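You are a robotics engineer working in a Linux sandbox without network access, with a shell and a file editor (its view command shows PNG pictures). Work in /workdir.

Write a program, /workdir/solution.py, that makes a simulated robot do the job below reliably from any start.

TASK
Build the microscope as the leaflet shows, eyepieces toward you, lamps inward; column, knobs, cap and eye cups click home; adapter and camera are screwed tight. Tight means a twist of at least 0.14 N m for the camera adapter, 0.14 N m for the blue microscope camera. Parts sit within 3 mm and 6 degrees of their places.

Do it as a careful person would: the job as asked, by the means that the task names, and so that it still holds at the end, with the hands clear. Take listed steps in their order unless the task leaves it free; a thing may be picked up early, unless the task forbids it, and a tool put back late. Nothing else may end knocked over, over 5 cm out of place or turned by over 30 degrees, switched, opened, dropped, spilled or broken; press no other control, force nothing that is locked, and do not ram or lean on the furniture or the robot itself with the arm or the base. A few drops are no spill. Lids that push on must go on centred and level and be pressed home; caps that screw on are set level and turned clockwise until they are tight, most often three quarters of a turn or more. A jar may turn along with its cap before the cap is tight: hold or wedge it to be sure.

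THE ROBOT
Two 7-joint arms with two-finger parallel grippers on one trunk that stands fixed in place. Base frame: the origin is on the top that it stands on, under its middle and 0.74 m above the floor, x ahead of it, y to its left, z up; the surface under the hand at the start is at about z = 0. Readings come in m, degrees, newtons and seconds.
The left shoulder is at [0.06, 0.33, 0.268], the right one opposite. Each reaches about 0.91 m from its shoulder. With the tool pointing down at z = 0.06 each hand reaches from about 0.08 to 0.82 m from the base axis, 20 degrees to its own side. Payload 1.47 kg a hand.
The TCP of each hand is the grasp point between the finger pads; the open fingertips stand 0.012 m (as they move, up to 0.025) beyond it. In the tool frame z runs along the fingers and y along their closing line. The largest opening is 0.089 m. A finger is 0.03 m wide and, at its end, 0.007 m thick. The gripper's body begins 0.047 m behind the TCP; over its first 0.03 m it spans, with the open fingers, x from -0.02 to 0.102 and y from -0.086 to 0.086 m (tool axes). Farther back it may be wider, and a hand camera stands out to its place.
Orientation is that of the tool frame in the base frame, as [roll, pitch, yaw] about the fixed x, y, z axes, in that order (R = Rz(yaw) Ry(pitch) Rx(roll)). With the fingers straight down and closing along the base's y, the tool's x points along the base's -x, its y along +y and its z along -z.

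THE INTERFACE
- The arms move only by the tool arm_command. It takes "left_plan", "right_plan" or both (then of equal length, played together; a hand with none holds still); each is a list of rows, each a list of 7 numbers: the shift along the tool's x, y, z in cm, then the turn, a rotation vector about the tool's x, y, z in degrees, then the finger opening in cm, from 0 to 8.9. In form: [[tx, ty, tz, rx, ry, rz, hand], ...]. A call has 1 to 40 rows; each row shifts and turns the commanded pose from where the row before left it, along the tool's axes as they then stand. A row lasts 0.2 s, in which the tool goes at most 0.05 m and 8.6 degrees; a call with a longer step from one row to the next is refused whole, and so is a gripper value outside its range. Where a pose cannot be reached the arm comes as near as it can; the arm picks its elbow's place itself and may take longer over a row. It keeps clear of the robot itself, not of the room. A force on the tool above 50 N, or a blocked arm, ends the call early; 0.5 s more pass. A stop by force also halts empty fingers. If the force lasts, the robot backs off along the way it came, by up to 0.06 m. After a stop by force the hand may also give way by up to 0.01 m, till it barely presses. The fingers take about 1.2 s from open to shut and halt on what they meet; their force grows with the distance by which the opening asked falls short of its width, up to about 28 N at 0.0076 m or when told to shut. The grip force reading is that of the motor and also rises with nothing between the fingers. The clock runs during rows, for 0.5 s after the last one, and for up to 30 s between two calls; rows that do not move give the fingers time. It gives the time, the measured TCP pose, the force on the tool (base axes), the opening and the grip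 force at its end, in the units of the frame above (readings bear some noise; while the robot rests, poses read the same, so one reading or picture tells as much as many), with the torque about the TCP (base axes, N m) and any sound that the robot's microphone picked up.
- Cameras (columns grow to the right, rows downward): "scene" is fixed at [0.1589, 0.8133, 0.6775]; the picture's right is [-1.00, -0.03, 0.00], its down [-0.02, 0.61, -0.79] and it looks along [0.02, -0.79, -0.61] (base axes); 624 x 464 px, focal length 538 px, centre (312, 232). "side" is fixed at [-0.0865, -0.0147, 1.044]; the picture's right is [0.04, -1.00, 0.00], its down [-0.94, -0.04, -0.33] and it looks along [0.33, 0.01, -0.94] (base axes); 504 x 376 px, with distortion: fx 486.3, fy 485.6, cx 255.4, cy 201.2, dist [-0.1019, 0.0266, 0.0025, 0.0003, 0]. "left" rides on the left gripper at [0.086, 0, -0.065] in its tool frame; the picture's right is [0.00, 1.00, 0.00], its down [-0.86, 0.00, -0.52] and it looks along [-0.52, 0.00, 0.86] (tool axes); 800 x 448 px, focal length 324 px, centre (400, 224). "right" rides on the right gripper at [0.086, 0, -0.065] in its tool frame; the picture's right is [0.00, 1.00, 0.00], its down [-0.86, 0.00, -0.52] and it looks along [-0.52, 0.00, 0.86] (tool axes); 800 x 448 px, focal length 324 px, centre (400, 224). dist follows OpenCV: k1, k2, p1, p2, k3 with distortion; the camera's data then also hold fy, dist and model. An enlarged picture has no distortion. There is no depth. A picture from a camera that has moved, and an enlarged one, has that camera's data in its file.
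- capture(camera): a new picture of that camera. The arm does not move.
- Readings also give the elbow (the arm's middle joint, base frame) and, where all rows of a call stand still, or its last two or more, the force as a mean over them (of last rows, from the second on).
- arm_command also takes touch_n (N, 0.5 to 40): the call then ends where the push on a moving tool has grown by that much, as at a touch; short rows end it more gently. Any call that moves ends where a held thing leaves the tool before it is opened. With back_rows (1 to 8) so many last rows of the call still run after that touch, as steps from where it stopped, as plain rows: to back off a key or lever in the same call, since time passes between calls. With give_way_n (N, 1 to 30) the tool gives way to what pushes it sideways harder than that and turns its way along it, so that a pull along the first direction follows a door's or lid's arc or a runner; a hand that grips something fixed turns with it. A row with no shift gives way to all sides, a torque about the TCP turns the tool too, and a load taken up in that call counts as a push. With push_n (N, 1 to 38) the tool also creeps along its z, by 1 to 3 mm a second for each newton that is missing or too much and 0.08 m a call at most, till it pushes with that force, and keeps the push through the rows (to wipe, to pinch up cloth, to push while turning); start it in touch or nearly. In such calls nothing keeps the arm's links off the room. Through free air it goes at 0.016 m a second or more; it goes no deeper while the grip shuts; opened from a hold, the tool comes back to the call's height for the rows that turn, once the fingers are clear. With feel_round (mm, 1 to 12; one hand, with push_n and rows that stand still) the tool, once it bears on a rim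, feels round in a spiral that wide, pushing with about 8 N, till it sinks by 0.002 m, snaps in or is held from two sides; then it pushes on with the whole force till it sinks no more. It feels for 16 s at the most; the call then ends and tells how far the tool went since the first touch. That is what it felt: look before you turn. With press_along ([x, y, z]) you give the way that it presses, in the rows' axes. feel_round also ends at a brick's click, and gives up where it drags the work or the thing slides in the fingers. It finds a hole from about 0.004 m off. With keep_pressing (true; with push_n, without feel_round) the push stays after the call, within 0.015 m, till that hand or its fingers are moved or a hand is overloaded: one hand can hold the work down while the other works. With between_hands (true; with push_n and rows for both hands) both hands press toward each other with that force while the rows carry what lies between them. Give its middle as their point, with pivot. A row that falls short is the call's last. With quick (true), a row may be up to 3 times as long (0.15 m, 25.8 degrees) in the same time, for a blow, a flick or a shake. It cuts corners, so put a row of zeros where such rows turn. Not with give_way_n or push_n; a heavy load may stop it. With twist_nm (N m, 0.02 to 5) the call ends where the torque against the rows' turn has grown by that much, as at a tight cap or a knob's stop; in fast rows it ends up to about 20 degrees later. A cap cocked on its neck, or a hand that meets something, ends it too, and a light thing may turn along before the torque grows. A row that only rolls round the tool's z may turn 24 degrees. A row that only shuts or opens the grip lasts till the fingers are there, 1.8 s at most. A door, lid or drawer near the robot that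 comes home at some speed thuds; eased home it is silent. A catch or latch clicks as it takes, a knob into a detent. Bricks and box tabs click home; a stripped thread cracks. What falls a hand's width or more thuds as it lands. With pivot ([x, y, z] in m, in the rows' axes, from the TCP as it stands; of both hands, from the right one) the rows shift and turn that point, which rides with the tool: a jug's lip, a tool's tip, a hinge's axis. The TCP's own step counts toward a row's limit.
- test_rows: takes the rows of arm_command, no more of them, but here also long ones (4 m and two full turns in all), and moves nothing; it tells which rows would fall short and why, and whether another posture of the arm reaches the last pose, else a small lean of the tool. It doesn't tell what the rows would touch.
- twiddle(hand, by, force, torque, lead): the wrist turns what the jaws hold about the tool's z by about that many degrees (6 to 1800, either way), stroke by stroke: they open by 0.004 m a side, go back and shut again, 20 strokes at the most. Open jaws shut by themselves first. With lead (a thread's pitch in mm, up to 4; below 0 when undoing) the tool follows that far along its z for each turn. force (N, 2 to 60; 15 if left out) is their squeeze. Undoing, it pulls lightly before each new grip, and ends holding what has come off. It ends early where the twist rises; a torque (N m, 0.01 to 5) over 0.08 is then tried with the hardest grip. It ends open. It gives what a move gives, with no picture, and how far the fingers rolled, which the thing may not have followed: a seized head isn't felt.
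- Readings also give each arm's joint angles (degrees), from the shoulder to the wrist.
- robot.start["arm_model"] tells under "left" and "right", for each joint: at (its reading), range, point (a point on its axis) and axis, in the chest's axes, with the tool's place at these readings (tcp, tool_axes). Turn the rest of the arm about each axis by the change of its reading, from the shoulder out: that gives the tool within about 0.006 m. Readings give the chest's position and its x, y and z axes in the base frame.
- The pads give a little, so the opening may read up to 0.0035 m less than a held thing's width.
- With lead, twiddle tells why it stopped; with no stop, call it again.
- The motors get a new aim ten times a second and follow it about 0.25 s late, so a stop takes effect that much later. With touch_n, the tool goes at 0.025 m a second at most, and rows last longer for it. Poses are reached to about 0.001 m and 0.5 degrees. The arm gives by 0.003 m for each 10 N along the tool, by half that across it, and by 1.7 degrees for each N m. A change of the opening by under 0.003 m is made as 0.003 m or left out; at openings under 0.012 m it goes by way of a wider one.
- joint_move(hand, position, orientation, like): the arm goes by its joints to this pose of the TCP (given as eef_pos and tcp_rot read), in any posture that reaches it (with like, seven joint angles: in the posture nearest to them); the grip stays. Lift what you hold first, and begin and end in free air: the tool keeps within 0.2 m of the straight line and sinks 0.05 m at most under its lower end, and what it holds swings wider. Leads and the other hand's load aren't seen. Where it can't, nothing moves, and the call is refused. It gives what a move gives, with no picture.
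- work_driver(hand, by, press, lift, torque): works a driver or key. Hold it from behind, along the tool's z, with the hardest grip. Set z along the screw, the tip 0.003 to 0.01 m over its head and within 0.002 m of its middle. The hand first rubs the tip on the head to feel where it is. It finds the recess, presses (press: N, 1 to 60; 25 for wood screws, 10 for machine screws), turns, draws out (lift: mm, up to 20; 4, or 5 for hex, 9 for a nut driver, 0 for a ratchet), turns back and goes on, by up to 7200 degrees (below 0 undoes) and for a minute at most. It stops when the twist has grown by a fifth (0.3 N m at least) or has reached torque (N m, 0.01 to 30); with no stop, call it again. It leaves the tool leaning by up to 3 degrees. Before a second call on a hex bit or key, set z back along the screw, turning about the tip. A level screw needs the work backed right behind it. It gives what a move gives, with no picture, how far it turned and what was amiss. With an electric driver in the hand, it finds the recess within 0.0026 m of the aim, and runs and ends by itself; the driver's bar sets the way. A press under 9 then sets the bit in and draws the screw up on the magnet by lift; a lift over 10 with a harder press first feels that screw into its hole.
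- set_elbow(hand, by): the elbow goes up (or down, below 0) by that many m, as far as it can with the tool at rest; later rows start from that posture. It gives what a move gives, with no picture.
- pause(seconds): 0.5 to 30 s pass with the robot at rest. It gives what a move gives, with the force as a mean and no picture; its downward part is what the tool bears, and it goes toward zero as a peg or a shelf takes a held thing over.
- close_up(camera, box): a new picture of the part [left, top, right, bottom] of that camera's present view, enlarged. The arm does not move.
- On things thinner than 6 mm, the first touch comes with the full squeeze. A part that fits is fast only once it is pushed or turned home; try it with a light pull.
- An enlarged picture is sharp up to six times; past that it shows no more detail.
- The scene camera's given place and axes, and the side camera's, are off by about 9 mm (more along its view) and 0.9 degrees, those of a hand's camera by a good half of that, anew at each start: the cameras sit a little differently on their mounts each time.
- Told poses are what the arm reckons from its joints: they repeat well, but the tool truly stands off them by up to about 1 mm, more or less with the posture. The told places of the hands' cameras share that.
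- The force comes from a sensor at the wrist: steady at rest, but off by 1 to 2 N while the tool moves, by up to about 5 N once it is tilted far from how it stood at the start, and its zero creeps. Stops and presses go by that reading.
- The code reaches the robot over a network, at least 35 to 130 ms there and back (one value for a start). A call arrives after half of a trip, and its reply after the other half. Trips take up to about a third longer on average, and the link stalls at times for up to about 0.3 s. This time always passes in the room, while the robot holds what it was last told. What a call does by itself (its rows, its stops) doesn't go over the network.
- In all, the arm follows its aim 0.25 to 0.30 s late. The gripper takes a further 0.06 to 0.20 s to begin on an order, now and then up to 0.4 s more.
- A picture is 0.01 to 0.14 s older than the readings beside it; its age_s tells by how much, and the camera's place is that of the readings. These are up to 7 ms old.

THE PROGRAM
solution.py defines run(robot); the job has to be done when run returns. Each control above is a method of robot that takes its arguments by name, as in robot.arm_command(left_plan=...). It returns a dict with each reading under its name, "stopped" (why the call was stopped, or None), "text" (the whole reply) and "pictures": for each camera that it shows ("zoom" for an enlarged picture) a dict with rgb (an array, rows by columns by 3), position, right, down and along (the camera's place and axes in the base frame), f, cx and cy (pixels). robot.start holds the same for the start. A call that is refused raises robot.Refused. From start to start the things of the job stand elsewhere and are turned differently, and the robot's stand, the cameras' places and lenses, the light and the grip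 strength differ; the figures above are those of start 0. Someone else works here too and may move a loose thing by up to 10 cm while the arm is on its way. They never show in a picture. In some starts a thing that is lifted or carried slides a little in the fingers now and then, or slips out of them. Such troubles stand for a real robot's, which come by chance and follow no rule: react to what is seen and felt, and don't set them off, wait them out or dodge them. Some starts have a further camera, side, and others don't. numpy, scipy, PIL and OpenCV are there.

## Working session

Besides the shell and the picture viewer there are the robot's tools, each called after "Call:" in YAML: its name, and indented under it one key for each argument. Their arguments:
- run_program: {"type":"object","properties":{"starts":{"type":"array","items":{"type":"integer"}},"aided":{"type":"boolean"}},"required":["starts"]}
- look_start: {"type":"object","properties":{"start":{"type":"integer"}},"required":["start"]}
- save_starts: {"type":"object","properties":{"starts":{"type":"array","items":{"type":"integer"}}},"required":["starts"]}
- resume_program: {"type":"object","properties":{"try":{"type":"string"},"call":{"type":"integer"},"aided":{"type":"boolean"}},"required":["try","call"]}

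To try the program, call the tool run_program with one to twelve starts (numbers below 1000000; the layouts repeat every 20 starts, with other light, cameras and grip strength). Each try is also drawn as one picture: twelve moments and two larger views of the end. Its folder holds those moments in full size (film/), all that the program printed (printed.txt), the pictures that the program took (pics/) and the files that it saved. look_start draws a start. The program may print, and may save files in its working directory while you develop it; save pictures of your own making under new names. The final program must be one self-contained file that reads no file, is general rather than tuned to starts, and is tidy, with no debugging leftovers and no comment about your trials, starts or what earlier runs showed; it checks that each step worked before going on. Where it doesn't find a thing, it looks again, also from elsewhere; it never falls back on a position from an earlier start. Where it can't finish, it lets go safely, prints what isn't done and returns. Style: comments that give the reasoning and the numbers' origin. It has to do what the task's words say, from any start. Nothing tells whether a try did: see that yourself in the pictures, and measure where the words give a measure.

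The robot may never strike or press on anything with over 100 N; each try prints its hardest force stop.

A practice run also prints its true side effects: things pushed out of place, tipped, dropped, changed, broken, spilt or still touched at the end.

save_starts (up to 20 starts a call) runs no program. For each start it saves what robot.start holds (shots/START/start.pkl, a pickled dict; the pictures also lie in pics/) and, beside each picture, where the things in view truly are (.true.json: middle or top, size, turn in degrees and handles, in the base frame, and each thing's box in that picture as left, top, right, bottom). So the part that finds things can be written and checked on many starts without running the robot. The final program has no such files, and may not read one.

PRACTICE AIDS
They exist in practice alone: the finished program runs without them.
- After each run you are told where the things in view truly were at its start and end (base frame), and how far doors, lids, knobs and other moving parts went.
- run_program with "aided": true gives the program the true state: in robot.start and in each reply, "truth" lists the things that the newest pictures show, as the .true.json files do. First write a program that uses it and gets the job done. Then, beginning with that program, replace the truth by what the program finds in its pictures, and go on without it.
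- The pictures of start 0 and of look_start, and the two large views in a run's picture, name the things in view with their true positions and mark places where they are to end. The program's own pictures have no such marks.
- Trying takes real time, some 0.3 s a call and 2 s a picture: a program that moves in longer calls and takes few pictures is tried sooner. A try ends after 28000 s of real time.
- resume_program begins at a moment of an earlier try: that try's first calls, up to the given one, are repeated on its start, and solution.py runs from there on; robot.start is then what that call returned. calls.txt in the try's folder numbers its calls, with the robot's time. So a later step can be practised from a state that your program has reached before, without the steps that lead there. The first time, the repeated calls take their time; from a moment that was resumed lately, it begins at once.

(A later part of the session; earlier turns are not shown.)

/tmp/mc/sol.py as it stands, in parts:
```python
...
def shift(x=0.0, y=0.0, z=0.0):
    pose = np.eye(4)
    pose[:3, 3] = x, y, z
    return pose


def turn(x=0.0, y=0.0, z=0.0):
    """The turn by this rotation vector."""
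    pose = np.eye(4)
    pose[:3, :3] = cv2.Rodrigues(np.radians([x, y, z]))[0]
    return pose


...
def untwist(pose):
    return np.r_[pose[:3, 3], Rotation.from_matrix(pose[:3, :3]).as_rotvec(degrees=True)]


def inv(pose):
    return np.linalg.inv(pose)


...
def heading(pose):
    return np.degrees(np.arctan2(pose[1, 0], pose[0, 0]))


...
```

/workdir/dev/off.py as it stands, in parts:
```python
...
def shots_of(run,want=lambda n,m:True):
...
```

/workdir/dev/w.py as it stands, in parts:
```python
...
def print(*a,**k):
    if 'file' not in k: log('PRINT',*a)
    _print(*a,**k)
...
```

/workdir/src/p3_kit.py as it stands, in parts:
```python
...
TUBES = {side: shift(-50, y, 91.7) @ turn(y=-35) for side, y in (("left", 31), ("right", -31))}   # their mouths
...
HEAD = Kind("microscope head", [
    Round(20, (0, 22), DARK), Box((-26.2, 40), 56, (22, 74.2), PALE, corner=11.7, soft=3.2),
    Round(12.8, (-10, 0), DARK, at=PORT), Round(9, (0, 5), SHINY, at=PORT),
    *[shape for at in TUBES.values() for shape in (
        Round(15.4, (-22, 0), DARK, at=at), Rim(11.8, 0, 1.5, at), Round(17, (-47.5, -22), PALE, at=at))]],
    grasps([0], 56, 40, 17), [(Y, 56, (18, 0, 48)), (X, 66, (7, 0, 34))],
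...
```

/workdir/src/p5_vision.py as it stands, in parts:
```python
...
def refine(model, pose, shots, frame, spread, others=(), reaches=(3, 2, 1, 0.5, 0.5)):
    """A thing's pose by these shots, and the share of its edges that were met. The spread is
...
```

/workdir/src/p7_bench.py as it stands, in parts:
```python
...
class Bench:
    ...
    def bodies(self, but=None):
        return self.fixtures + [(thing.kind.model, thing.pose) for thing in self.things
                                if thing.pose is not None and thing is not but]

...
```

```bash
cd /workdir; cat src/p5*.py src/p6*.py
```

```text
# ----------------------------------------------------------------------------------------
# Pictures. A thing is measured by laying its model's edges on those in the picture.
# ----------------------------------------------------------------------------------------


class View:
    """What a hand's camera has before it, with the tool at some pose."""

    def __init__(self, hand, tool):
        self.hand, self.width, self.tool = hand, hand.width, tool
        self.in_front = [(fingers(self.width), tool)]
        if hand.part:
            self.in_front.append((hand.part.kind.model, tool @ hand.hold))
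        self.told_focal, self.centre, self.size = hand.focal, hand.half, 2 * hand.half

    @property
    def focal(self):
        return self.told_focal * self.hand.zoom

    @property
    def camera(self):
        return self.tool @ self.hand.mount

    def pixels(self, points):
        """Where points given in the camera's frame appear."""
        return points[..., :2] / np.maximum(points[..., 2:], 1) * self.focal + self.centre

    def outline(self, model, pose, others=(), spacing=1.5):
        """The edge points of the model that should show, with their directions. The pose
        is in the camera's frame; others are (model, pose) pairs that may hide them."""
        points, ways = model.outline(inv(pose)[:3, 3], spacing)
        pixels = self.pixels(apply(pose, points))
        seen = ((pixels > 4) & (pixels < self.size - 5)).all(-1)
        in_front = [body for body in self.in_front if model.solids and body[0] is not model]
        for other, place in [*others, *in_front]:
            back = inv(place) @ self.camera
            seen[seen] = ~other.hides(back[:3, 3], apply(back @ pose, points[seen]), -0.7)
        return points[seen], ways[seen]


class Shot(View):
    """A picture from a hand's camera, and how the hand stood when it was taken."""

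    def __init__(self, picture, hand):
        super().__init__(hand, tool_behind(picture))
        self.told_focal = picture["f"]
        self.centre = np.array([picture["cx"], picture["cy"]]) - 0.5
        # In logarithms an edge is as strong in shadow as in light; the 20 quiets the grain in black.
        self.image = cv2.GaussianBlur(np.log(picture["rgb"].astype(np.float32) + 20), (0, 0), 0.8)
        self.size = np.array(self.image.shape[1::-1])
        self.white = None

    def brightest(self):
        """The table fills much of any wide picture, and so tells what white is in this light."""
        light = self.image.mean(2)
        low, high = np.percentile(light, (75, 95))
        return self.image[(light >= low) & (light <= high)].mean(0)

    def tones(self):
        """For each tone, the pixels that have it. The trays are blue and have no tone."""
        red, green, blue = cv2.split(self.image - self.white)
        neutral = np.abs(blue - red) < 0.3
        return {DARK: neutral & (green < -0.7), PALE: neutral & (green > -0.8), SHINY: neutral,
                BLUE: blue - green > 0.36, GOLD: red - blue > 0.3}

    def clear(self):
        """The pixels that neither the fingers nor what they hold cover."""
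        mask = np.ones(self.size[::-1], np.uint8)
        for model, pose in self.in_front:
            for shape in model.solids:
                pixels = self.pixels(apply(inv(self.camera) @ pose @ shape.at, shape.skin(8)))
                cv2.fillConvexPoly(mask, cv2.convexHull(np.round(pixels).astype(np.int32)), 0)
        return mask

    def normals(self, pose, points, ways):
        along = self.pixels(apply(pose, points + 0.1 * ways)) - self.pixels(apply(pose, points))
        return along[:, ::-1] * (-1, 1) / (norm(along)[:, None] + 1e-12)

    def edges_near(self, pixels, normals, reach):
        """Looks across each expected edge, up to reach pixels each way. Gives how far off the
        likeliest edge lies, and its strength, which is zero where there is none."""
        reach = max(2, int(reach))
        offsets = np.arange(-reach - 2, reach + 3)
        profile = 0
        for slide in (-3, -1.5, 0, 1.5, 3):   # a mean along the edge, against the grain
            spots = (pixels + slide * normals[:, ::-1] * (1, -1))[:, None] + offsets[:, None] * normals[:, None]
            profile += cv2.remap(self.image, spots.astype(np.float32), None, cv2.INTER_LINEAR,
                                 borderMode=cv2.BORDER_REPLICATE) / 5
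        slope = norm(profile[:, 2:] - profile[:, :-2])
        before, here, after, offsets = slope[:, :-2], slope[:, 1:-1], slope[:, 2:], offsets[2:-2]
        peaks = (here >= before) & (here >= after) & (here > 0.07)   # grain stays under 0.07
        merit = peaks * np.minimum(here, 0.5) * np.exp(-(offsets / reach) ** 2)
        best = np.arange(len(pixels)), merit.argmax(1)
        fine = 0.5 * (before - after)[best] / np.minimum((before - 2 * here + after)[best], -1e-6)
        return offsets[best[1]] + np.clip(fine, -0.5, 0.5), peaks[best] * np.minimum(here[best] / 0.4, 1)


def fit(views, spread, reaches):
    """Finds the numbers that lay models' edges on those of pictures.

    Each view is (shot, model, place, others); place(numbers) is the model's pose in the
    camera's frame. The numbers are expected within spread of zero, and the edges within each
    of the reaches (mm) in turn. Gives the numbers and the share of the edges that were met."""
    spread = np.array(spread, float)
    numbers, met = np.zeros(len(spread)), []
    for reach in reaches:
        matches, met = [], []
        for shot, model, place, others in views:
            pose = place(numbers)
            points, ways = shot.outline(model, pose, others)
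            if len(points) > 5:
                seen = apply(pose, points)
                scale = shot.focal / np.median(seen[:, 2])   # pixels to a mm
                pixels, normals = shot.pixels(seen), shot.normals(pose, points, ways)
                offsets, strength = shot.edges_near(pixels, normals, reach * scale)
                matches.append((shot, place, points, pixels + offsets[:, None] * normals, normals / scale, strength))
                met.append((strength > 0) & (np.abs(offsets) < max(0.4 * scale, 1)))
        if not matches:
            return numbers, 0.0

        def misses(trial):
            return np.concatenate([((shot.pixels(apply(place(trial), points)) - found) * normals).sum(1)
                                   for shot, place, points, found, normals, _ in matches])

        # Points on one edge err alike, so a view counts as some 20 readings, each good to 0.15 mm.
        trust = np.concatenate([match[-1] * min(1, 20 / (match[-1].sum() + 1)) for match in matches]) / 0.15 ** 2
        miss = misses(numbers)
        rates = np.array([misses(numbers + 0.01 * unit) - miss for unit in np.eye(len(spread))]).T / 0.01
        step = np.zeros(len(spread))
        for _ in range(12):
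            weighted = rates.T * trust / (1 + ((miss + rates @ step) / (reach / 4)) ** 2)
            step = -np.linalg.solve(weighted @ rates + np.diag(spread ** -2), weighted @ miss + numbers / spread ** 2)
        numbers = numbers + step
    return numbers, np.concatenate(met).mean()


def refine(model, pose, shots, frame, spread, others=(), reaches=(3, 2, 1, 0.5, 0.5)):
    """A thing's pose by these shots, and the share of its edges that were met. The spread is
    six numbers: how far it may be shifted along the frame's axes, and turned about them."""
    def moved(numbers):
        return frame @ twist(numbers) @ inv(frame) @ pose

    views = [(shot, model, lambda numbers, back=inv(shot.camera): back @ moved(numbers), others) for shot in shots]
    numbers, met = fit(views, spread, reaches)
    return moved(numbers), met


def finger_edges(opening):
    """Each finger's outline as the camera sees it: its back, its tip, and its pad's end and far side."""
    tip, pad = fingertip(opening), opening / 2
    strokes = [((15.55, pad + 7.05, tip - 3), (15.55, pad + 7.05, tip - 16)),
               ((14.95, pad + 2, tip - 0.6), (14.95, pad + 6, tip - 0.6)),
               ((-12, pad, tip), (12, pad, tip)),
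               ((-15.25, pad, tip - 5), (-15.25, pad, tip - 32))]
    return Model(*[Stroke(*np.multiply(ends, (1, side, 1))) for ends in strokes for side in (1, -1)])


def finger_views(shots, back):
    """Views of the fingers for a fit. back(numbers) is the tool's pose in the camera's frame."""
    return [(shot, finger_edges(shot.width), back, ()) for shot in shots]


def rough_mount(shots):
    """Where the camera truly sits in the tool frame, by the fingers in these shots. It may be
    a centimetre off its told place, so the fit starts from many guesses."""
    def fitted(guess):
        views = finger_views(shots, lambda numbers: inv(guess @ twist(numbers)))
        numbers, met = fit(views, (5, 5, 8, 0.2, 0.2, 0.2), (5, 3, 2, 1, 1))
        return guess @ twist(numbers), met

    guesses = [MOUNT @ shift(*offset) for offset in itertools.product((-5, 0, 5), (-5, 0, 5), (-8, 0, 8))]
    return max(map(fitted, guesses), key=lambda found: found[1])[0]


def fine_mount(finger_shots, base_shots, base):
    """The same more closely: the fingers tell the camera's place, and the base, seen from all round and
    from near and far, tells which way it looks and its zoom. Gives the share of the edges met as well."""
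    mount = rough_mount(finger_shots)

    def back(numbers):
        return np.diag([1 + numbers[6], 1 + numbers[6], 1, 1]) @ inv(mount @ twist(numbers[:6]))

    base_views = [(shot, BASE.model, lambda numbers, at=inv(shot.tool) @ base: back(numbers) @ at @ twist(numbers[7:]), ())
                  for shot in base_shots]
    numbers, met = fit(finger_views(finger_shots, back) + base_views,
                       (2, 2, 2, 1, 1, 1, 0.01, 5, 5, 0.5, 0.1, 0.1, 2), (4, 3, 2, 1, 0.5, 0.5))
    return mount @ twist(numbers[:6]), 1 + numbers[6], met


class Overview:
    """Several wide shots laid over each other as level slices through the room. An edge stands
    out only in the slice at its true height, which tells tall things from flat ones and from print."""
    CELL, BORDER = 1.5, 115   # the border, in cells, is as wide as the largest thing reaches

    def __init__(self, shots):
        self.shots, self.slices = shots, {}
        eyes = np.array([shot.camera[:2, 3] for shot in shots])
        self.low = eyes.min(0) - 200   # what lies farther from under the camera is seen too slanted
        self.size = tuple(int(side / self.CELL) for side in np.ptp(eyes, axis=0) + 400)
        self.clear = [shot.clear() for shot in shots]

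    def slice(self, z, tone=None):
        """How much of a tone there is at height z, or else the edges there. Each is a vector at
        twice its angle, so that either side may be the darker one, and of length 1 if it's clear."""
        if (z, tone) not in self.slices:
            total, count = 0, 0.3
            grid = shift(*self.low, z) @ np.diag([self.CELL, self.CELL, 1, 1])
            for shot, clear in zip(self.shots, self.clear):
                lens = np.c_[shot.focal * np.eye(3, 2), np.r_[shot.centre, 1]]
                warp = lens @ (inv(shot.camera) @ grid)[:3, [0, 1, 3]]
                image, seen = (cv2.warpPerspective(layer.astype(np.float32), warp, self.size,
                                                   flags=cv2.INTER_LINEAR | cv2.WARP_INVERSE_MAP)
                               for layer in (shot.image if tone is None else shot.tones[tone], clear))
                seen = cv2.erode(seen, np.ones((5, 5)))
                if tone is None:
                    dx, dy = (cv2.Sobel(image, -1, *order, scale=1 / 8) for order in ((1, 0), (0, 1)))
                    image = np.array([(dy * dy - dx * dx).sum(2), -2 * (dx * dy).sum(2)])
                    image /= (dx * dx + dy * dy).sum(2) + 0.05 ** 2
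                total, count = total + image * seen, count + seen
            self.slices[z, tone] = np.pad((total / count).reshape(-1, *self.size[::-1]), [(0, 0)] + [(self.BORDER,) * 2] * 2)
        return self.slices[z, tone]

    def guesses(self, model, rest, repeat):
        """Yields (score, the share of its top that has the right tone, pose) for a thing that
        rests like this on the level, the likeliest first."""
        above = apply(inv(rest), (0, 0, 1e4))
        edges, ways = model.outline(above, 2.0)
        edges, ways = apply(rest, edges), ways @ rest[:3, :3].T
        edges = [(point, way) for point, way in zip(edges, ways) if abs(way[2]) < 0.9]
        edges, faces = edges[::len(edges) // 120 + 1], []
        for shape in model.solids:
            points = apply(shape.at, shape.skin(3))
            points = points[~model.hides(above, points + 1.5 * above / norm(above), -1)]
            if shape.tone is not None:   # small shapes get more than their share: they tell the way round
                faces += [(point, shape.tone) for point in apply(rest, points[::int(len(points) ** 0.5) + 1])]
        reach = max(norm(point[:2]) for point, _ in edges)
        count = int(np.ceil(repeat / min(np.degrees(5 / reach), 15))) or 1   # its rim moves 5 mm at most
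        best, turns, toned = np.zeros((3, *self.size[::-1]), np.float32)
        for yaw in np.arange(count) * repeat / count:
            spin, (shape, colour) = turn(z=yaw), np.zeros((2, *best.shape), np.float32)

            def add(total, point, tone, weights):
                x, y = np.round(apply(spin, point)[:2] / self.CELL).astype(int) + self.BORDER
                # Slices lie 8 mm apart: then shots from 130 mm apart agree within a cell.
                for layer, weight in zip(self.slice(8 * round(point[2] / 8), tone), weights):
                    cv2.scaleAdd(layer[y:y + self.size[1], x:x + self.size[0]], weight, total, total)

            for point, way in edges:
                angle = 2 * (np.arctan2(way[1], way[0]) + np.radians(yaw))
                add(shape, point, None, np.array([np.cos(angle), np.sin(angle)]) / len(edges))
            for point, tone in faces:
                add(colour, point, tone, [1 / len(faces)])
            better = shape * colour > best
            best[better], turns[better], toned[better] = (shape * colour)[better], yaw, colour[better]
        peaks = np.argwhere((best == cv2.dilate(best, np.ones((9, 9)))) & (best > 0.05))
        for row, column in peaks[np.argsort(-best[tuple(peaks.T)])]:
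            place = self.low + self.CELL * np.array([column, row])
            yield best[row, column], toned[row, column], shift(*place) @ turn(z=turns[row, column]) @ rest

    def matches(self, kind, others, count, levels):
        """Yields (the share of edges met, that of the right tone, pose) for where a thing may stand,
        or may have fallen on one of these levels."""
        model, skin = kind.model, kind.model.skin(5)

        def likeliest(rest, number):
            guesses = self.guesses(model, rest, kind.repeat if abs(rest[2, 2]) > 0.999 else 360)
            return list(itertools.islice((g for g in guesses if clearance(apply(g[2], skin), others) > -4), number))

        def refined(pose, *more):
            return refine(model, pose, self.shots, shift(*apply(pose, model.middle)), *more)

        for _, toned, pose in likeliest(shift(z=kind.stand), 6 + 2 * count):
            hiding = others + [(kind.holder, pose)] if kind.holder else others
            pose, met = refined(pose, (3, 3, 1.5, 0.01, 0.01, 5), hiding, (4, 2, 1.5))
            pose[2, 3] = kind.stand   # its height is known better than it's seen from so far
            yield met, toned, pose
        fallen = [guess for level in levels for rest in kind.rests(level) for guess in likeliest(rest, 2)]
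        for _, toned, pose in sorted(fallen, key=lambda guess: -guess[0])[:25]:
            pose, met = refined(pose, (4, 4, 4, 12, 12, 12), others, (6, 4, 3, 2, 1.5, 1))
            if apply(pose, skin)[:, 2].min() > -3:
                yield 0.9 * met, toned, pose   # with six numbers free, a fit meets more by chance

    def find(self, kind, others, count=1, levels=()):
        """The poses of up to so many things of this kind, apart from the others.
        True matches score 0.5 or more, and chance ones stay under 0.4."""
        skin, found = kind.model.skin(5), []
        for met, toned, pose in sorted(self.matches(kind, others, count, levels), key=lambda m: -m[0] * min(m[1], 0.8)):
            apart = clearance(apply(pose, skin), [(kind.model, other) for other in found]) > -2
            if apart and met * min(toned / 0.6, 1) > 0.42:
                found.append(pose)
        return found[:count]
```

```bash
cd /workdir; cat dev/w.py dev/b.py dev/s.py dev/off.py; ls dev runs | head -120; df -h . | tail -1
```

```text
# ---- dev wrapper ----
import pickle, time, base64, traceback
np.set_printoptions(suppress=True,linewidth=250,precision=1)
class D: quiet=False; n=0; step='survey'; job=None; meta={}; f=None
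def log(*a):
    if D.f is None: D.f=open('log.txt','w')
    print(D.n,*a,file=D.f,flush=True)
KINDS={k.name:k for k in KIT}
_call=Link.call
def call(self,c,**a):
    try: r=_call(self,c,**a)
    except Failure as e: D.n+=1; log('REFUSED',str(e)[:200]); raise
    D.n+=1
    if c in('capture','close_up'): return r
    ex=[x.replace('hand out of reach, approached as far as the arm can','OOR')[:130] for x in r['text'].split('\n') if x and not x.startswith(('clock','left_','right_','chest','left joints allow','right joints allow','head pan'))]
    ex=['TOUCH' if 'force on the tool changed' in x else x for x in ex]
    ex=[x.replace('hardest press','HP')[:40] if x.startswith('hardest press') else x for x in ex if not x.startswith('stops so far')]
    if c=='joint_move' and (r['stopped'] or np.abs(wrap(np.array(r[a['hand']+'_joint angles'])-a['like'])).max()>4): ex.append('LIKE %s'%np.round(a['like']))
    for h in D.job.hands if [x for x in ex if x[:2]!='HP'] or not D.quiet else ():
        if a.get('hand')==h.name or h.name+'_plan' in a:
            o={k:v for k,v in a.items() if not k.endswith('_plan') and k not in('hand','position','orientation','like','press_along')}
            log('  ',h.name[0],'swing' if c=='joint_move' else len(a.get(h.name+'_plan',[])),o or '','t%.0f'%r['clock'],'p',h.pose[:3,3],'y%.0f'%heading(h.pose),'F',h.force,'M',r[h.name+'_moment'],'w%.1f'%h.width,'q' if c=='joint_move' or 'push_n' in a else '',h.joints.round().astype(int) if c=='joint_move' or 'push_n' in a else '','S%s'%(D.job.other(h).idle-D.job.other(h).force).round().astype(int) if D.job.other(h).steadying else '',ex or '')
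    return r
Link.call=call
_look=Hand.look
def look(self,points=None):
    s=_look(self,points); s.n=D.n; J=D.job
    D.meta[D.n]=dict(step=D.step,hand=self.name,width=self.width,mount=self.mount,zoom=self.zoom,held=self.part and (self.part.kind.name,self.hold),things=[(t.kind.name,t.pose) for t in J.things if t.pose is not None],fits=[])
    return s
Hand.look=look
_measure=Bench.measure; _refine=refine
def refine(*a,**k):
    r=_refine(*a,**k); D.mets.append(r[1]); return r
D.mets=[]
def measure(self,thing,shots,frame,spread,*a,**k):
    p=thing.pose; D.mets=[]; ok=_measure(self,thing,shots,frame,spread,*a,**k)
    log('SEE',thing.kind.name,[s.n for s in shots],ok,'met',np.round(D.mets,2).tolist(),'moved',untwist(inv(frame)@thing.pose@inv(p)@frame),'at',untwist(thing.pose))
    for s in shots: D.meta.get(s.n,{'fits':[]})['fits'].append((thing.kind.name,thing.pose))
    return ok
Bench.measure=measure
_ch=Job.check_hold
def check_hold(self,hand,shot=None):
    shot=shot or hand.look(apply(hand.pose@hand.hold,hand.part.kind.model.skin(10)))
    p=hand.hold; D.mets=[]; r=_ch(self,hand,shot); log('HOLD',shot.n,np.round(D.mets,2).tolist(),'moved',untwist(hand.hold@inv(p))); D.meta[shot.n]['fits'].append((hand.part.kind.name,shot.tool@hand.hold)); return r
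Job.check_hold=check_hold
_si=Job.slide_in
def slide_in(self,hand,home,*a):
    log('   in  off',(inv(home)@hand.pose@hand.hold)[:3,3])
    try: return _si(self,hand,home,*a)
    finally: log('   out off',(inv(home)@hand.pose@hand.hold)[:3,3])
Job.slide_in=slide_in
_cr=Hand.creep
def creep(self,goal,way,*a):
    e0=self.pose[:3,3]-goal[:3,3]; D.quiet=True; _cr(self,goal,way,*a); D.quiet=False; e=self.pose[:3,3]-goal[:3,3]; log('CREEP',e0-e0@way*way,'->',e-e@way*way,'%.1f'%(e@way),'p',self.pose[:3,3],'F',self.force)
Hand.creep=creep
_mf=Job.misfit
def misfit(self,seat,shots):
    r=_mf(self,seat,shots); log('FIT',r,untwist(inv(self.home(seat))@self.built[seat.name].pose),'head %.1f %.1f'%self.astray() if 'head' in self.built else ''); return r
Job.misfit=misfit
_print=print
def print(*a,**k):
    if 'file' not in k: log('PRINT',*a)
    _print(*a,**k)
_choose=Job.choose
def choose(self,*a):
    t=time.process_time(); r=_choose(self,*a); log('CHOSE',r[1].name,'lean','%.0f/%.0f'%(180-lean(r[0].pose@r[2].tool),180-lean(r[3]@r[2].tool)),'w',r[2].width,'yaw %.0f'%heading(r[0].pose@r[2].tool),'to','%.0f'%heading(r[3]@r[2].tool),'%.1fs'%(time.process_time()-t)); return r
Job.choose=choose
_ma=Overview.matches
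def matches(self,*a):
    self.last=list(_ma(self,*a)); return self.last
Overview.matches=matches
_lh=Job.look_at_head
def look_at_head(self):
    _lh(self); log('HEAD %.1f %.1f'%self.astray())
Job.look_at_head=look_at_head
_find=Overview.find
def find(self,kind,*a,**k):
    r=_find(self,kind,*a,**k); log('FIND',kind.name,[untwist(p) for p in r],[(round(float(m[0]),2),round(float(m[1]),2),round(lean(m[2]))) for m in sorted(self.last,key=lambda m:-m[0]*min(m[1],.8))[:4]]); return r
Overview.find=find
_mm=fine_mount
def fine_mount(*a):
    r=_mm(*a); log('MOUNT',untwist(inv(MOUNT)@r[0]).round(2).tolist(),round(r[1],4),round(r[2],2)); return r
def save(J,tag):
    ix=lambda t:None if t is None else [x is t for x in J.things].index(True)
    hs={id(k.holder):k.name for k in KIT if k.holder}
    S=dict(n=D.n,static=D.static,things=[(t.pose,ix(t.parent)) for t in J.things],holders=[(hs[id(m)],p) for m,p in J.fixtures if id(m) in hs],
           hands=[(h.mount,h.opening,h.offsets[-9:],ix(h.part),h.hold) for h in J.hands],built={k:ix(v) for k,v in J.built.items()},busy=J.hands.index(J.busy),sounds=J.link.sounds,clock=J.link.readings['clock'],
           more=[(h.white,h.steadying,h.way_out) for h in J.hands],idle=[h.idle for h in J.hands],zoom=[h.zoom for h in J.hands],laid=[t.laid for t in J.things])
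    pickle.dump(S,open(f'state_{tag}.pkl','wb')); pickle.dump(D.meta,open('meta.pkl','wb'))
def restore(robot,S):
    for k,v in S['static'].items():
        if k=='pictures' or k not in robot.start: robot.start[k]=v
    D.static=S['static']; J=D.job=Job(robot); D.n=S['n']; T=lambda i:None if i is None else J.things[i]
    for t,(p,i) in zip(J.things,S['things']): t.pose,t.parent=p,T(i)
    J.fixtures=[b for b in J.fixtures if b is not UNSEEN]+[(LEAFLET,shift(460))]+[(KINDS[n].holder,p) for n,p in S['holders']]
    for h,(m,o,off,i,hold) in zip(J.hands,S['hands']): h.mount,h.opening,h.offsets,h.part,h.hold=m,o,off,T(i),hold
    for k,i in S['built'].items(): J.things[i].seat=SEATS.get(k)
    J.built={k:T(i) for k,i in S['built'].items()}; J.busy=J.hands[S['busy']]; J.link.sounds=S['sounds']
    for h,m in zip(J.hands,S.get('more',[(np.log(np.array([190.,190,180])),False,[])]*2)): h.white,h.steadying,h.way_out=m
    for h,m in zip(J.hands,S.get('idle',[None,None])): h.idle=m
    for h,m in zip(J.hands,S.get('zoom',[1,1])): h.zoom=m
    for t,p in zip(J.things,S.get('laid',[t.pose for t in J.things])): t.laid=p
    J.square_up()
    log('resumed at clock',S['clock'],robot.start['clock']); return J
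def begin(robot):
    if RESUME: return restore(robot,pickle.loads(base64.b64decode(RESUME)))
    D.static={k:v for k,v in robot.start.items() if k not in('pictures','text','truth')}; D.static['pictures']={h:{k:robot.start['pictures'][h][k] for k in('f','cx','cy')} for h in('left','right')}
    J=D.job=Job(robot); J.survey(); return J
def run(robot):
    t0=time.time()
    try:
        J=begin(robot)
        if ORBIT: save(J,0); return orbit(J)
        for i,seat in enumerate(STEPS[:UNTIL]):
            if seat.name in J.built: continue
            D.step=seat.name; save(J,i); log('=====',i,seat.name,'real %.0f'%(time.time()-t0)); J.do(seat)
        save(J,'end'); J.clear_hands(); print('done',J.link.sounds,J.doubts)
    except Exception as e:
        log(traceback.format_exc()); print('FAILED',D.step,repr(e)[:200])
    finally:
        pickle.dump(D.meta,open('meta.pkl','wb'))
def orbit(J):
    for h,c,kinds in((J.hands[0],(300,310),(ARM,COLUMN,SPACER,CAP,CLIP,PLATE)),(J.hands[1],(300,-170),(HEAD,OBJECTIVE,CAMERA,ADAPTER,LAMP,EYEPIECE,CUP,KNOB))):
        J.park(J.other(h))
        for yaw in(90,30,-30,-90,-150,150):
            eye=np.r_[c+np.array([np.cos(np.radians(yaw)),np.sin(np.radians(yaw))])*(150,190),250]
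            for dz in(0,40,80):
                T=shift(*eye)@shift(z=dz)@facing_down(yaw)@shift(-86,0,65); p=h.chain.posture([T])
                if p and p[0]<8 and clearance(apply(T,J.bulk(h)),J.bodies(),25)>=25: break
            else: continue
            try: J.travel(h,T)
            except Failure as e: log(e); continue
            for k in kinds:
                for t in [t for t in J.things if t.kind is k][:2 if k is KNOB else 1]:
                    D.step=k.name; P=apply(t.pose,k.model.skin(10)); q=apply(inv(h.pose@h.mount),P.mean(0))
                    if (np.abs(q[:2]/q[2]*h.focal)<h.half).all(): s=h.look(P); D.meta[s.n]['fits'].append((k.name,t.pose))
"""build the dev solution: b.py [orbit] [until=N] [resume=runs/xxx/state_3.pkl]"""
import sys,glob,base64,pickle,py_compile,os
o=dict(a.split('=') if '=' in a else (a,1) for a in sys.argv[1:])
s=''.join(open(f).read() for f in sorted(glob.glob('/workdir/src/p*.py')))
r=base64.b64encode(open(o['resume'],'rb').read()).decode() if 'resume' in o else None
if r: S=pickle.load(open(o['resume'],'rb')); print('resume call',S['n'],'clock',S['clock']); print([l for l in open(os.path.dirname(o['resume'])+'/calls.txt') if l.startswith('%d '%S['n'])])
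s+=open('/workdir/dev/w.py').read()+f"\nRESUME={r!r}\nORBIT={'orbit' in o}\nUNTIL={o.get('until',99)}\n"
if 'extra' in o: s+=open(o['extra']).read()
open('/workdir/solution.py','w').write(s); py_compile.compile('/workdir/solution.py',doraise=True); os.system('date')
import glob
def F(k): return glob.glob(f'/workdir/src/p{k}_*.py')[0] if isinstance(k,int) else k
def sub(f, a, b, n=1):
    f=F(f); s=open(f).read(); assert s.count(a)==n,(f,a,s.count(a)); open(f,'w').write(s.replace(a,b))
def between(f,a,b,new):
    f=F(f); s=open(f).read(); i=s.index(a); j=s.index(b,i) if b else len(s); open(f,'w').write(s[:i]+new+s[j:])
"""offline: load saved shots"""
import pickle,time,json,glob,os,sys
for f in('p1_frames','p2_shapes','p3_kit','p4_arm','p5_vision','p6_search'): exec(open(f'/workdir/src/{f}.py').read())
np.set_printoptions(suppress=True,linewidth=200,precision=2)
CAL={'left':np.array([-0.592, -1.092, 8.14, 0.417, -0.067, 0.08]),'right':np.array([4.872, -4.027, 5.565, 0.172, -0.309, -0.26])}
class FH:
    def __init__(s,n,w,m,z=1): s.zoom=z; s.name,s.width,s.mount,s.part,s.focal,s.half=n,w,m,None,324,np.array([400,224])
def load(f,hand=None,width=88.9):
    d=json.load(open(f+'.json')); d['rgb']=cv2.imread(f+'.png')[...,::-1]; n=d.get('hand',hand)
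    s=Shot(d,FH(n,d.get('width',width),np.array(d['mount']) if 'mount' in d else MOUNT@twist(CAL[n]))); s.rgb=d['rgb']; s.name=os.path.basename(f); s.d=d; return s
def overlay(shot,items,others=(),g=.6):
    im=(255*(shot.rgb/255.)**g).astype('u1').copy()
    for k,(m,p) in enumerate(items):
        q=inv(shot.camera)@p; P,_=shot.outline(m,q,[*others,*[x for x in items if x[1] is not p and x[0].solids]])
        for u in shot.pixels(apply(q,P)): cv2.circle(im,tuple(np.round(u*16).astype(int)),18,[(255,40,0),(0,255,0),(255,0,255),(255,255,0)][k%4],-1,cv2.LINE_AA,4)
    cv2.putText(im,shot.name,(4,14),0,.5,(255,255,0)); return im
def sheet(ims,out='/workdir/pics/a.png',cols=2,sc=1):
    ims=[cv2.resize(i,None,fx=sc,fy=sc,interpolation=cv2.INTER_AREA) for i in ims]; H=max(i.shape[0] for i in ims); W=max(i.shape[1] for i in ims)
    ims=[np.pad(i,((0,H-i.shape[0]),(0,W-i.shape[1]),(0,0))) for i in ims]
    while len(ims)%cols: ims.append(ims[0]*0)
    cv2.imwrite(out,np.vstack([np.hstack(ims[i:i+cols]) for i in range(0,len(ims),cols)])[...,::-1])

KINDS={k.name:k for k in KIT}
def shots_of(run,want=lambda n,m:True):
    M=pickle.load(open(f'/workdir/runs/{run}/meta.pkl','rb')); o=[]
    FS=sorted([f for f in glob.glob(f'/workdir/runs/{run}/pics/*.json') if '/000_' not in f and 'true' not in f and 'scene' not in f],key=lambda f:int(os.path.basename(f).split('_')[0]))[-len(M):]
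    assert len(FS)==len(M),(len(FS),len(M))
    for (n,m),f in zip(M.items(),FS):
        if not want(n,m): continue
        f=f[:-5]; d=json.load(open(f+'.json')); d['rgb']=cv2.imread(f+'.png')[...,::-1]; h=FH(m['hand'],m['width'],m['mount'],m.get('zoom',1))
        if m['held']: h.part=type('T',(),dict(kind=KINDS[m['held'][0]])); h.hold=m['held'][1]
        s=Shot(d,h); s.white=s.brightest(); s.rgb=d['rgb']; s.name='%s %d %s'%(run[:3]+run[9:],n,m['step']); s.m=m; s.n=n; s.bodies=lambda but,m=m:[(KINDS[k].model,p) for k,p in m['things'] if not(k==but[0] and norm(p[:3,3]-but[1][:3,3])<15)]; o.append(s)
    return o
dev:
a.txt
b.py
b.sh
b.txt
d1.py
d2.py
d3.py
d4.py
dims.py
e1.py
e2.py
ev.py
ins.py
k10.py
k11.py
k12.py
k13.py
k14.py
k15.py
k16.py
k17.py
k2.py
k3.py
k4.py
k5.py
k6.py
k7.py
k8.py
k9.py
kin.py
lg.sh
lib0.py
m1.py
m2.py
m3.py
m4.py
m5.py
m6.py
m7.py
m8.py
mc.py
meas.py
mk.sh
mock.py
mont.py
off.py
s.py
t.py
t1.py
t2.py
t3.py
t4.py
t5.py
t6.py
t7.py
t8.py
t_cal.py
t_cal2.py
t_cal3.py
t_cal4.py
t_cal5.py
t_lamp.py
t_sock.py
t_sw.py
v.py
w.py
x0.py
x1.py
x2.py
x3.py
x4.py
x5.py
x6.py
x7.py
x8.py
x9.py

runs:
002_start1
003_start0
004_start0
005_start0
006_start0
007_start0
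008_start0
009_start0
010_start0
011_start0
012_start0
013_start0
014_start0
014_start14
014_start17
014_start3
014_start6
014_start9
015_start0
015_start1
015_start14
015_start18
015_start3
015_start8
016_start0
016_start11
016_start16
016_start5
017_start0
018_start0
018_start1
018_start2
018_start3
019_start0
019_start1
019_start2
019_start3
020_start0
021_start0
022_start0
023_start0
/dev/vda        252G  3.2G   78G   4% /
```

```bash
cd /workdir; for r in 037_start1 037_start2 037_start10 037_start12; do echo "#### $r"; python3 dev/ev.py $r | cut -c1-200 | head -60; done; cat dev/t_lamp.py
```

```text
#### 037_start1
## 037_start1
0@60: l stopped in row 4 (left hand): the held thing left the tool; the commanded pose is now the 
0@60: The stage plate: it slipped in the fingers.
1@137: hold 0.79/0.91 [-2.1  0.   1.9 -0.1  0.1  0. ]
1@148: search 5 calls [0.2 -0.3 11.2]->[-1. -1. -0.3]
4@214: hold 0.4/0.87 [-2.1 -0.   0.1 -0.   4.7  0.1]
4@222: search 2 calls [-0.6 0.1 154.1]->[0.3 0.5 0.5]
5@272: search 27 calls [-0.1 -0.1 111.1]->[-0.1 1. 94.1]
5@272: The focus arm: it sticks 94 mm short of home.
5@292: The focus arm: it sits 3.7 mm and 1 degrees off.
5@340: search 27 calls [0.6 0. 112.4]->[-1.3 1. 2.6]
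5@340: The focus arm: it sticks 3 mm short of home.
5@348: hold 0.12/0.9 [ 0.9 -0.  10.7 -0.  -3.   0. ]
5@360: The focus arm: it sits 4.4 mm and 1 degrees off.
5@388: search 7 calls [0.2 -0. 112.8]->[-0.7 0.6 1.5]
6@409: hold 0.48/0.99 [-0.6 -0.   2.3  0.  -3.  -0. ]
7@434: hold 0.58/0.91 [-1.6 -0.   1.8  0.  -2.3 -0. ]
8@519: l 0.0005, 0.0007, -0.0054], heard: snap, stopped in row 3 (left hand): it sank and bears aga
8@519: search 26 calls [-0. -0.1 9.8]->[0.1 1.4 1.8]
9@548: search 5 calls [0.6 0.2 19.8]->[-0.6 -0.1 0.2]
10@567: hold 0.54/0.57 [-0.3  0.  -0.2  0.  -0.1 -0. ]
10@602: search 29 calls [-0.1 -0.2 19.6]->[-15.8 5.7 8.7]
10@602: The right lamp: it sticks 9 mm short of home.
10@610: hold 0.17/0.29 [-0.6  0.6 14.  -0.3 -0.3  0. ]
10@632: The right lamp: it has fallen out of its place.
10@644: The right lamp: it isnt where it was seen.
10@784: refused
10@818: search 29 calls [-0.3 0.3 20.9]->[1.4 1. 20.6]
10@825: The right lamp: it isnt where it was seen.
log(=====,i,seat.name,real@826: FAILED right lamp Failure("the right lamp couldnt be fitted in 8 tries")
## 037_start10
3@129: hold 0.72/0.88 [-0.   0.   2.8  0.1  0.1  0. ]
4@164: search 2 calls [0.2 0.1 154.5]->[1.2 -0.4 -0.5]
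5@192: search 5 calls [0.6 -0.4 112.1]->[0.4 -0. 1.]
7@236: hold 0.65/0.97 [-1.5  0.   1.1 -0.  -2.  -0. ]
10@339: hold 0.46/0.49 [-0.2 -0.1  0.1  0.1 -0.4 -0. ]
10@371: r 0.0039, -0.0064, -0.0195], stopped in row 3 (right hand): it sank and bears again, or is h
10@371: search 26 calls [-0.3 0.2 20.4]->[7.8 5.3 -4.8]
10@386: The right lamp: it has fallen out of its place.
10@400: hold 0.37/0.43 [ 0.2 -0.1  0.4  0.  -0.5 -0. ]
10@411: search 9 calls [-0.4 -0.1 22.7]->[-0.7 0.9 -2.2]
10@418: The right lamp: it isnt where it was seen.
10@446: refused
10@462: The right lamp: it isnt where it was seen.
10@483: hold 0.49/0.8 [-2.3  0.   1.2 -0.   2.9  0. ]
10@492: The right lamp: theres no room to take it or to set it in.
log(=====,i,seat.name,real@492: FAILED right lamp Failure("the right lamp couldnt be fitted in 8 tries")
## 037_start12
3@140: search 5 calls [-0.2 -0.6 27.8]->[-1.7 -1. 2.2]
4@167: search 2 calls [0.4 -0.1 154.6]->[0.2 0.2 -0.2]
5@195: search 5 calls [-0.5 -0. 112.]->[-0.2 0.2 0.6]
6@214: hold 0.61/0.95 [-1.4  0.   1.2 -0.  -2.2 -0. ]
7@238: hold 0.48/0.88 [-1.2 -0.1  1.6  0.  -2.7 -0. ]
9@328: search 5 calls [0.5 0.1 20.]->[-0.2 -0.2 -0.]
18@836: search 13 calls [-0.2 0.2 8.4]->[-0.4 -0.4 1.]
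18@913: done [snap, snap, snap, snap, snap, snap] []
#### 037_start2
## 037_start2
1@80: hold 0.72/0.9 [-2.2 -0.3  3.3  0.2 -0.8 -0.1]
1@112: l 0.0005, 0.0003, -0.0066], stopped in row 3 (left hand): it sank and bears again, or is hel
1@112: search 26 calls [-0.2 -0.6 11.4]->[-1. -0.4 -0.5]
2@160: l 0.0009, 0.0012, -0.0073], stopped in row 3 (left hand): it sank and bears again, or is hel
2@160: search 26 calls [-0.5 -0.5 10.4]->[0.2 1.2 0.8]
3@177: hold 0.7/0.8 [-1.4  0.1 -0.7  0.3 -0.1 -0.1]
4@211: search 2 calls [-0.4 -0.1 154.3]->[-0.9 -0.8 -0.1]
5@262: search 28 calls [0.2 1.1 111.6]->[-1.2 1.9 2.2]
5@262: The focus arm: it sticks 2 mm short of home.
5@279: search 3 calls [-0.5 0.2 111.8]->[-0. 0.6 76.1]
5@279: The focus arm: it sticks 76 mm short of home.
5@315: search 3 calls [-0.3 0.1 111.3]->[0.4 0.3 76.4]
5@315: The focus arm: it sticks 76 mm short of home.
5@336: search 7 calls [0.3 0.2 111.8]->[0.3 0.4 91.7]
5@336: The focus arm: it sticks 92 mm short of home.
5@363: hold 0.37/0.89 [ 0.3 -0.   4.3 -0.  -2.2 -0. ]
5@376: search 7 calls [0.1 -1.1 112.1]->[-0.2 -0.1 95.6]
5@376: The focus arm: it sticks 96 mm short of home.
5@393: search 3 calls [-0. 0.2 112.1]->[0.7 0.3 5.6]
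5@393: The focus arm: it sticks 6 mm short of home.
5@394: l heard: pop]
5@420: hold 0.91/0.91 [-1.3  0.1 -0.1 -0.   0.3  0.3]
5@428: search 2 calls [0.2 0. 112.4]->[-0.5 0.4 -0.6]
6@452: hold 0.7/0.98 [-1.   0.   1.6 -0.  -1.6 -0. ]
8@529: hold 0.67/0.99 [ 0.3  0.  -1.8  0.2  5.8 -0.2]
8@561: l 0.0032, -0.0005, -0.0071], stopped in row 3 (left hand): it sank and bears again, or is he
8@562: search 27 calls [0.3 -0.4 12.4]->[4.8 0.2 3.4]
10@606: hold 0.44/0.52 [-0.2  0.  -0.1  0.  -0.2 -0. ]
10@638: r 0.0026, -0.009, -0.045], stopped in row 3 (right hand): it sank and bears again, or is hel
10@638: search 26 calls [-0.2 -0. 20.3]->[14.3 1.2 -30.4]
11@686: search 2 calls [0.2 0.4 34.9]->[-0.2 0.4 0.7]
16@994: r heard: pop]
16@1042: refused
16@1047: The right eyepiece: the head isnt where it was.
16@1050: refused
16@1057: The right eyepiece: no free way for the left hand.
16@1100: r heard: pop]
16@1114: refused
16@1119: The right eyepiece: the head isnt where it was.
16@1122: refused
16@1129: The right eyepiece: no free way for the left hand.
16@1185: refused
16@1192: The right eyepiece: no free way for the left hand.
16@1227: refused
16@1234: The right eyepiece: no free way for the left hand.
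16@1237: hold 0.78/0.89 [-1.2 -0.   2.4  0.  -0.8  0. ]
16@1290: refused
16@1297: The right eyepiece: no free way for the left hand.
16@1323: r heard: pop]
16@1332: refused
16@1339: The right eyepiece: no free way for the left hand.
16@1342: hold 0.79/0.93 [-1.1 -0.   2.7 -0.  -1.1 -0. ]
16@1350: search 2 calls [0.1 0.3 24.8]->[0.6 0.4 -0.3]
log(=====,i,seat.name,real@1352: FAILED right eyepiece Failure("the right eyepiece couldnt be fitted in 8 tries")
#### 037_start10
## 037_start10
3@129: hold 0.72/0.88 [-0.   0.   2.8  0.1  0.1  0. ]
4@164: search 2 calls [0.2 0.1 154.5]->[1.2 -0.4 -0.5]
5@192: search 5 calls [0.6 -0.4 112.1]->[0.4 -0. 1.]
7@236: hold 0.65/0.97 [-1.5  0.   1.1 -0.  -2.  -0. ]
10@339: hold 0.46/0.49 [-0.2 -0.1  0.1  0.1 -0.4 -0. ]
10@371: r 0.0039, -0.0064, -0.0195], stopped in row 3 (right hand): it sank and bears again, or is h
10@371: search 26 calls [-0.3 0.2 20.4]->[7.8 5.3 -4.8]
10@386: The right lamp: it has fallen out of its place.
10@400: hold 0.37/0.43 [ 0.2 -0.1  0.4  0.  -0.5 -0. ]
10@411: search 9 calls [-0.4 -0.1 22.7]->[-0.7 0.9 -2.2]
10@418: The right lamp: it isnt where it was seen.
10@446: refused
10@462: The right lamp: it isnt where it was seen.
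10@483: hold 0.49/0.8 [-2.3  0.   1.2 -0.   2.9  0. ]
10@492: The right lamp: theres no room to take it or to set it in.
log(=====,i,seat.name,real@492: FAILED right lamp Failure("the right lamp couldnt be fitted in 8 tries")
#### 037_start12
## 037_start12
3@140: search 5 calls [-0.2 -0.6 27.8]->[-1.7 -1. 2.2]
4@167: search 2 calls [0.4 -0.1 154.6]->[0.2 0.2 -0.2]
5@195: search 5 calls [-0.5 -0. 112.]->[-0.2 0.2 0.6]
6@214: hold 0.61/0.95 [-1.4  0.   1.2 -0.  -2.2 -0. ]
7@238: hold 0.48/0.88 [-1.2 -0.1  1.6  0.  -2.7 -0. ]
9@328: search 5 calls [0.5 0.1 20.]->[-0.2 -0.2 -0.]
18@836: search 13 calls [-0.2 0.2 8.4]->[-0.4 -0.4 1.]
18@913: done [snap, snap, snap, snap, snap, snap] []
exec(open('/workdir/dev/off.py').read())
ims=[]
for run in ['037_start1','037_start2','037_start10','037_start12','031_start7','030_start3','030_start8']:
    try: SS=shots_of(run,lambda n,m:m['held'] and m['held'][0]=='spot lamp')
    except Exception as e: print(run,repr(e)[:80]); continue
    for s in SS:
        hold=s.m['held'][1]; P=s.tool@hold
        ax=(hold@LAMP_HEAD)[:3,2]; fr=s.tool@turn(y=np.degrees(np.arctan2(ax[0],ax[2])))
        o=[]
        b,m=refine(LAMP.model,P,[s],s.tool,(0.4,0.3,0.4,0.2,0.5,0.2),reaches=(2,1,.5,.5)); o.append(round(m,2))
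        for roll in(0,4,-4):
            g=fr@turn(z=roll)@inv(fr)@P
            b,m=refine(LAMP.model,g,[s],fr,(0.4,0.3,0.4,0.2,0.5,4)); o.append((round(m,2),untwist(inv(fr)@b@inv(P)@fr).round(1).tolist()))
        print(s.name,s.m['hand'],*o)
```

```bash
cd /workdir; rm -rf src_038pre; cp -r src src_038pre; cat > dev/t_head.py <<'EOF'
exec(open('/workdir/dev/off.py').read())
SS={s.n:s for s in shots_of('037_start2',lambda n,m:985<n<1130)}
print([(n,s.m['hand'],s.m['held'] and s.m['held'][0],[f[0] for f in s.m['fits']]) for n,s in SS.items()])
def head(s): return [p for k,p in s.m['things'] if k=='microscope head'][0]
for grp in ([1024],[1096],[1038,1041,1047]):
    sh=[SS[n] for n in grp if n in SS]; P=head(sh[0]); oth=sh[0].bodies(('microscope head',P))
    mouth=P@TUBES['right']; fr=shift(*mouth[:3,3])
    print(grp,untwist(P))
    for name,frame,sp in (('mouth',fr,(3,3,.7,.1,.1,1)),('own',P,(2,2,1,.1,.1,5)),('own-lean',P,(2,2,1,.1,1,5))):
        o=[]
        for a in range(-30,31,5):
            g=P@turn(z=a)@inv(P)
            p,m=refine(HEAD.model,g@P,sh,g@frame,sp,oth); o.append('%d:%.2f(%.0f)'%(a,m,heading(inv(P)@p)))
        print('  ',name,*o)
EOF
python3 dev/t_head.py; grep -n "^99[0-9] \|^10[0-9][0-9] " runs/037_start2/log.txt | head -0; awk '$1>=2000' runs/037_start2/log.txt | head -0; grep -n "heard: pop" runs/037_start2/log.txt | cut -c1-250
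```

```text
[(1000, 'left', None, ['eyepiece', 'eyepiece']), (1002, 'left', None, ['eyepiece', 'eyepiece']), (1012, 'right', None, []), (1024, 'left', 'eyepiece', ['microscope head']), (1038, 'left', 'eyepiece', ['base', 'microscope head']), (1041, 'left', 'eyepiece', ['base', 'microscope head']), (1047, 'left', 'eyepiece', ['base', 'microscope head']), (1061, 'left', 'eyepiece', ['eyepiece']), (1073, 'left', None, ['eyepiece', 'eyepiece']), (1075, 'left', None, ['eyepiece', 'eyepiece']), (1084, 'right', None, []), (1096, 'left', 'eyepiece', ['microscope head']), (1110, 'left', 'eyepiece', ['base', 'microscope head']), (1113, 'left', 'eyepiece', ['base', 'microscope head']), (1119, 'left', 'eyepiece', ['base', 'microscope head'])]
[1024] [264.17  90.91 122.55  -0.06  -1.12   0.77]
   mouth -30:0.19(-30) -25:0.22(-24) -20:0.21(-19) -15:0.17(-14) -10:0.16(-11) -5:0.14(-4) 0:0.19(-0) 5:0.24(7) 10:0.39(12) 15:0.70(15) 20:0.29(18) 25:0.15(24) 30:0.16(30)
   own -30:0.20(-30) -25:0.22(-23) -20:0.22(-18) -15:0.17(-14) -10:0.16(-11) -5:0.15(-4) 0:0.19(-0) 5:0.25(7) 10:0.42(13) 15:0.70(15) 20:0.28(18) 25:0.16(24) 30:0.16(30)
   own-lean -30:0.19(-31) -25:0.23(-23) -20:0.21(-18) -15:0.16(-14) -10:0.15(-11) -5:0.15(-4) 0:0.19(-0) 5:0.25(7) 10:0.41(13) 15:0.70(15) 20:0.29(18) 25:0.14(24) 30:0.16(31)
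[1096] [263.4   92.95 122.54  -0.06  -1.12  -0.38]
   mouth -30:0.19(-31) -25:0.20(-24) -20:0.28(-20) -15:0.22(-16) -10:0.23(-12) -5:0.20(-5) 0:0.21(-1) 5:0.23(5) 10:0.36(11) 15:0.77(15) 20:0.37(19) 25:0.16(24) 30:0.16(29)
   own -30:0.21(-31) -25:0.22(-24) -20:0.26(-21) -15:0.32(-11) -10:0.25(-14) -5:0.19(-5) 0:0.23(-3) 5:0.25(5) 10:0.36(11) 15:0.79(15) 20:0.35(18) 25:0.15(24) 30:0.16(29)
   own-lean -30:0.19(-31) -25:0.22(-24) -20:0.25(-21) -15:0.31(-11) -10:0.24(-14) -5:0.20(-6) 0:0.22(-3) 5:0.25(5) 10:0.35(13) 15:0.78(16) 20:0.37(18) 25:0.15(24) 30:0.17(30)
[1038, 1041, 1047] [264.17  90.91 122.55  -0.06  -1.12   0.77]
   mouth -30:0.12(-29) -25:0.15(-25) -20:0.13(-21) -15:0.13(-16) -10:0.11(-10) -5:0.13(-6) 0:0.14(0) 5:0.18(7) 10:0.29(12) 15:0.28(15) 20:0.17(20) 25:0.14(26) 30:0.14(29)
   own -30:0.13(-29) -25:0.15(-25) -20:0.13(-21) -15:0.13(-15) -10:0.11(-10) -5:0.13(-6) 0:0.15(0) 5:0.18(7) 10:0.30(12) 15:0.29(15) 20:0.16(20) 25:0.14(26) 30:0.14(29)
   own-lean -30:0.12(-28) -25:0.13(-25) -20:0.13(-21) -15:0.13(-15) -10:0.13(-10) -5:0.14(-6) 0:0.16(-0) 5:0.20(7) 10:0.32(12) 15:0.25(15) 20:0.20(20) 25:0.15(26) 30:0.15(29)
395:394    l 31 {'touch_n': 15} t728 p [337.2  91.  258.9] y180 F [ 0.1 -0.1 -3. ] M [0.01, 0.0, 0.02] w54.0    ['heard: pop']
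1042:994    r 1  t1866 p [374.1  72.2 173.6] y-91 F [-0.4 -0.4  0.4] M [0.0, 0.05, -0.01] w39.6    ['heard: pop']
1148:1100    r 3  t2026 p [374.   71.8 172.6] y-91 F [-4.6  0.2  3.4] M [0.09, -0.08, 0.16] w20.0    ['heard: pop']
1365:1323    r 1  t2344 p [374.6  70.6 173.6] y-92 F [-0.9 -0.1  0.4] M [0.01, 0.05, -0.09] w39.6    ['heard: pop']
```

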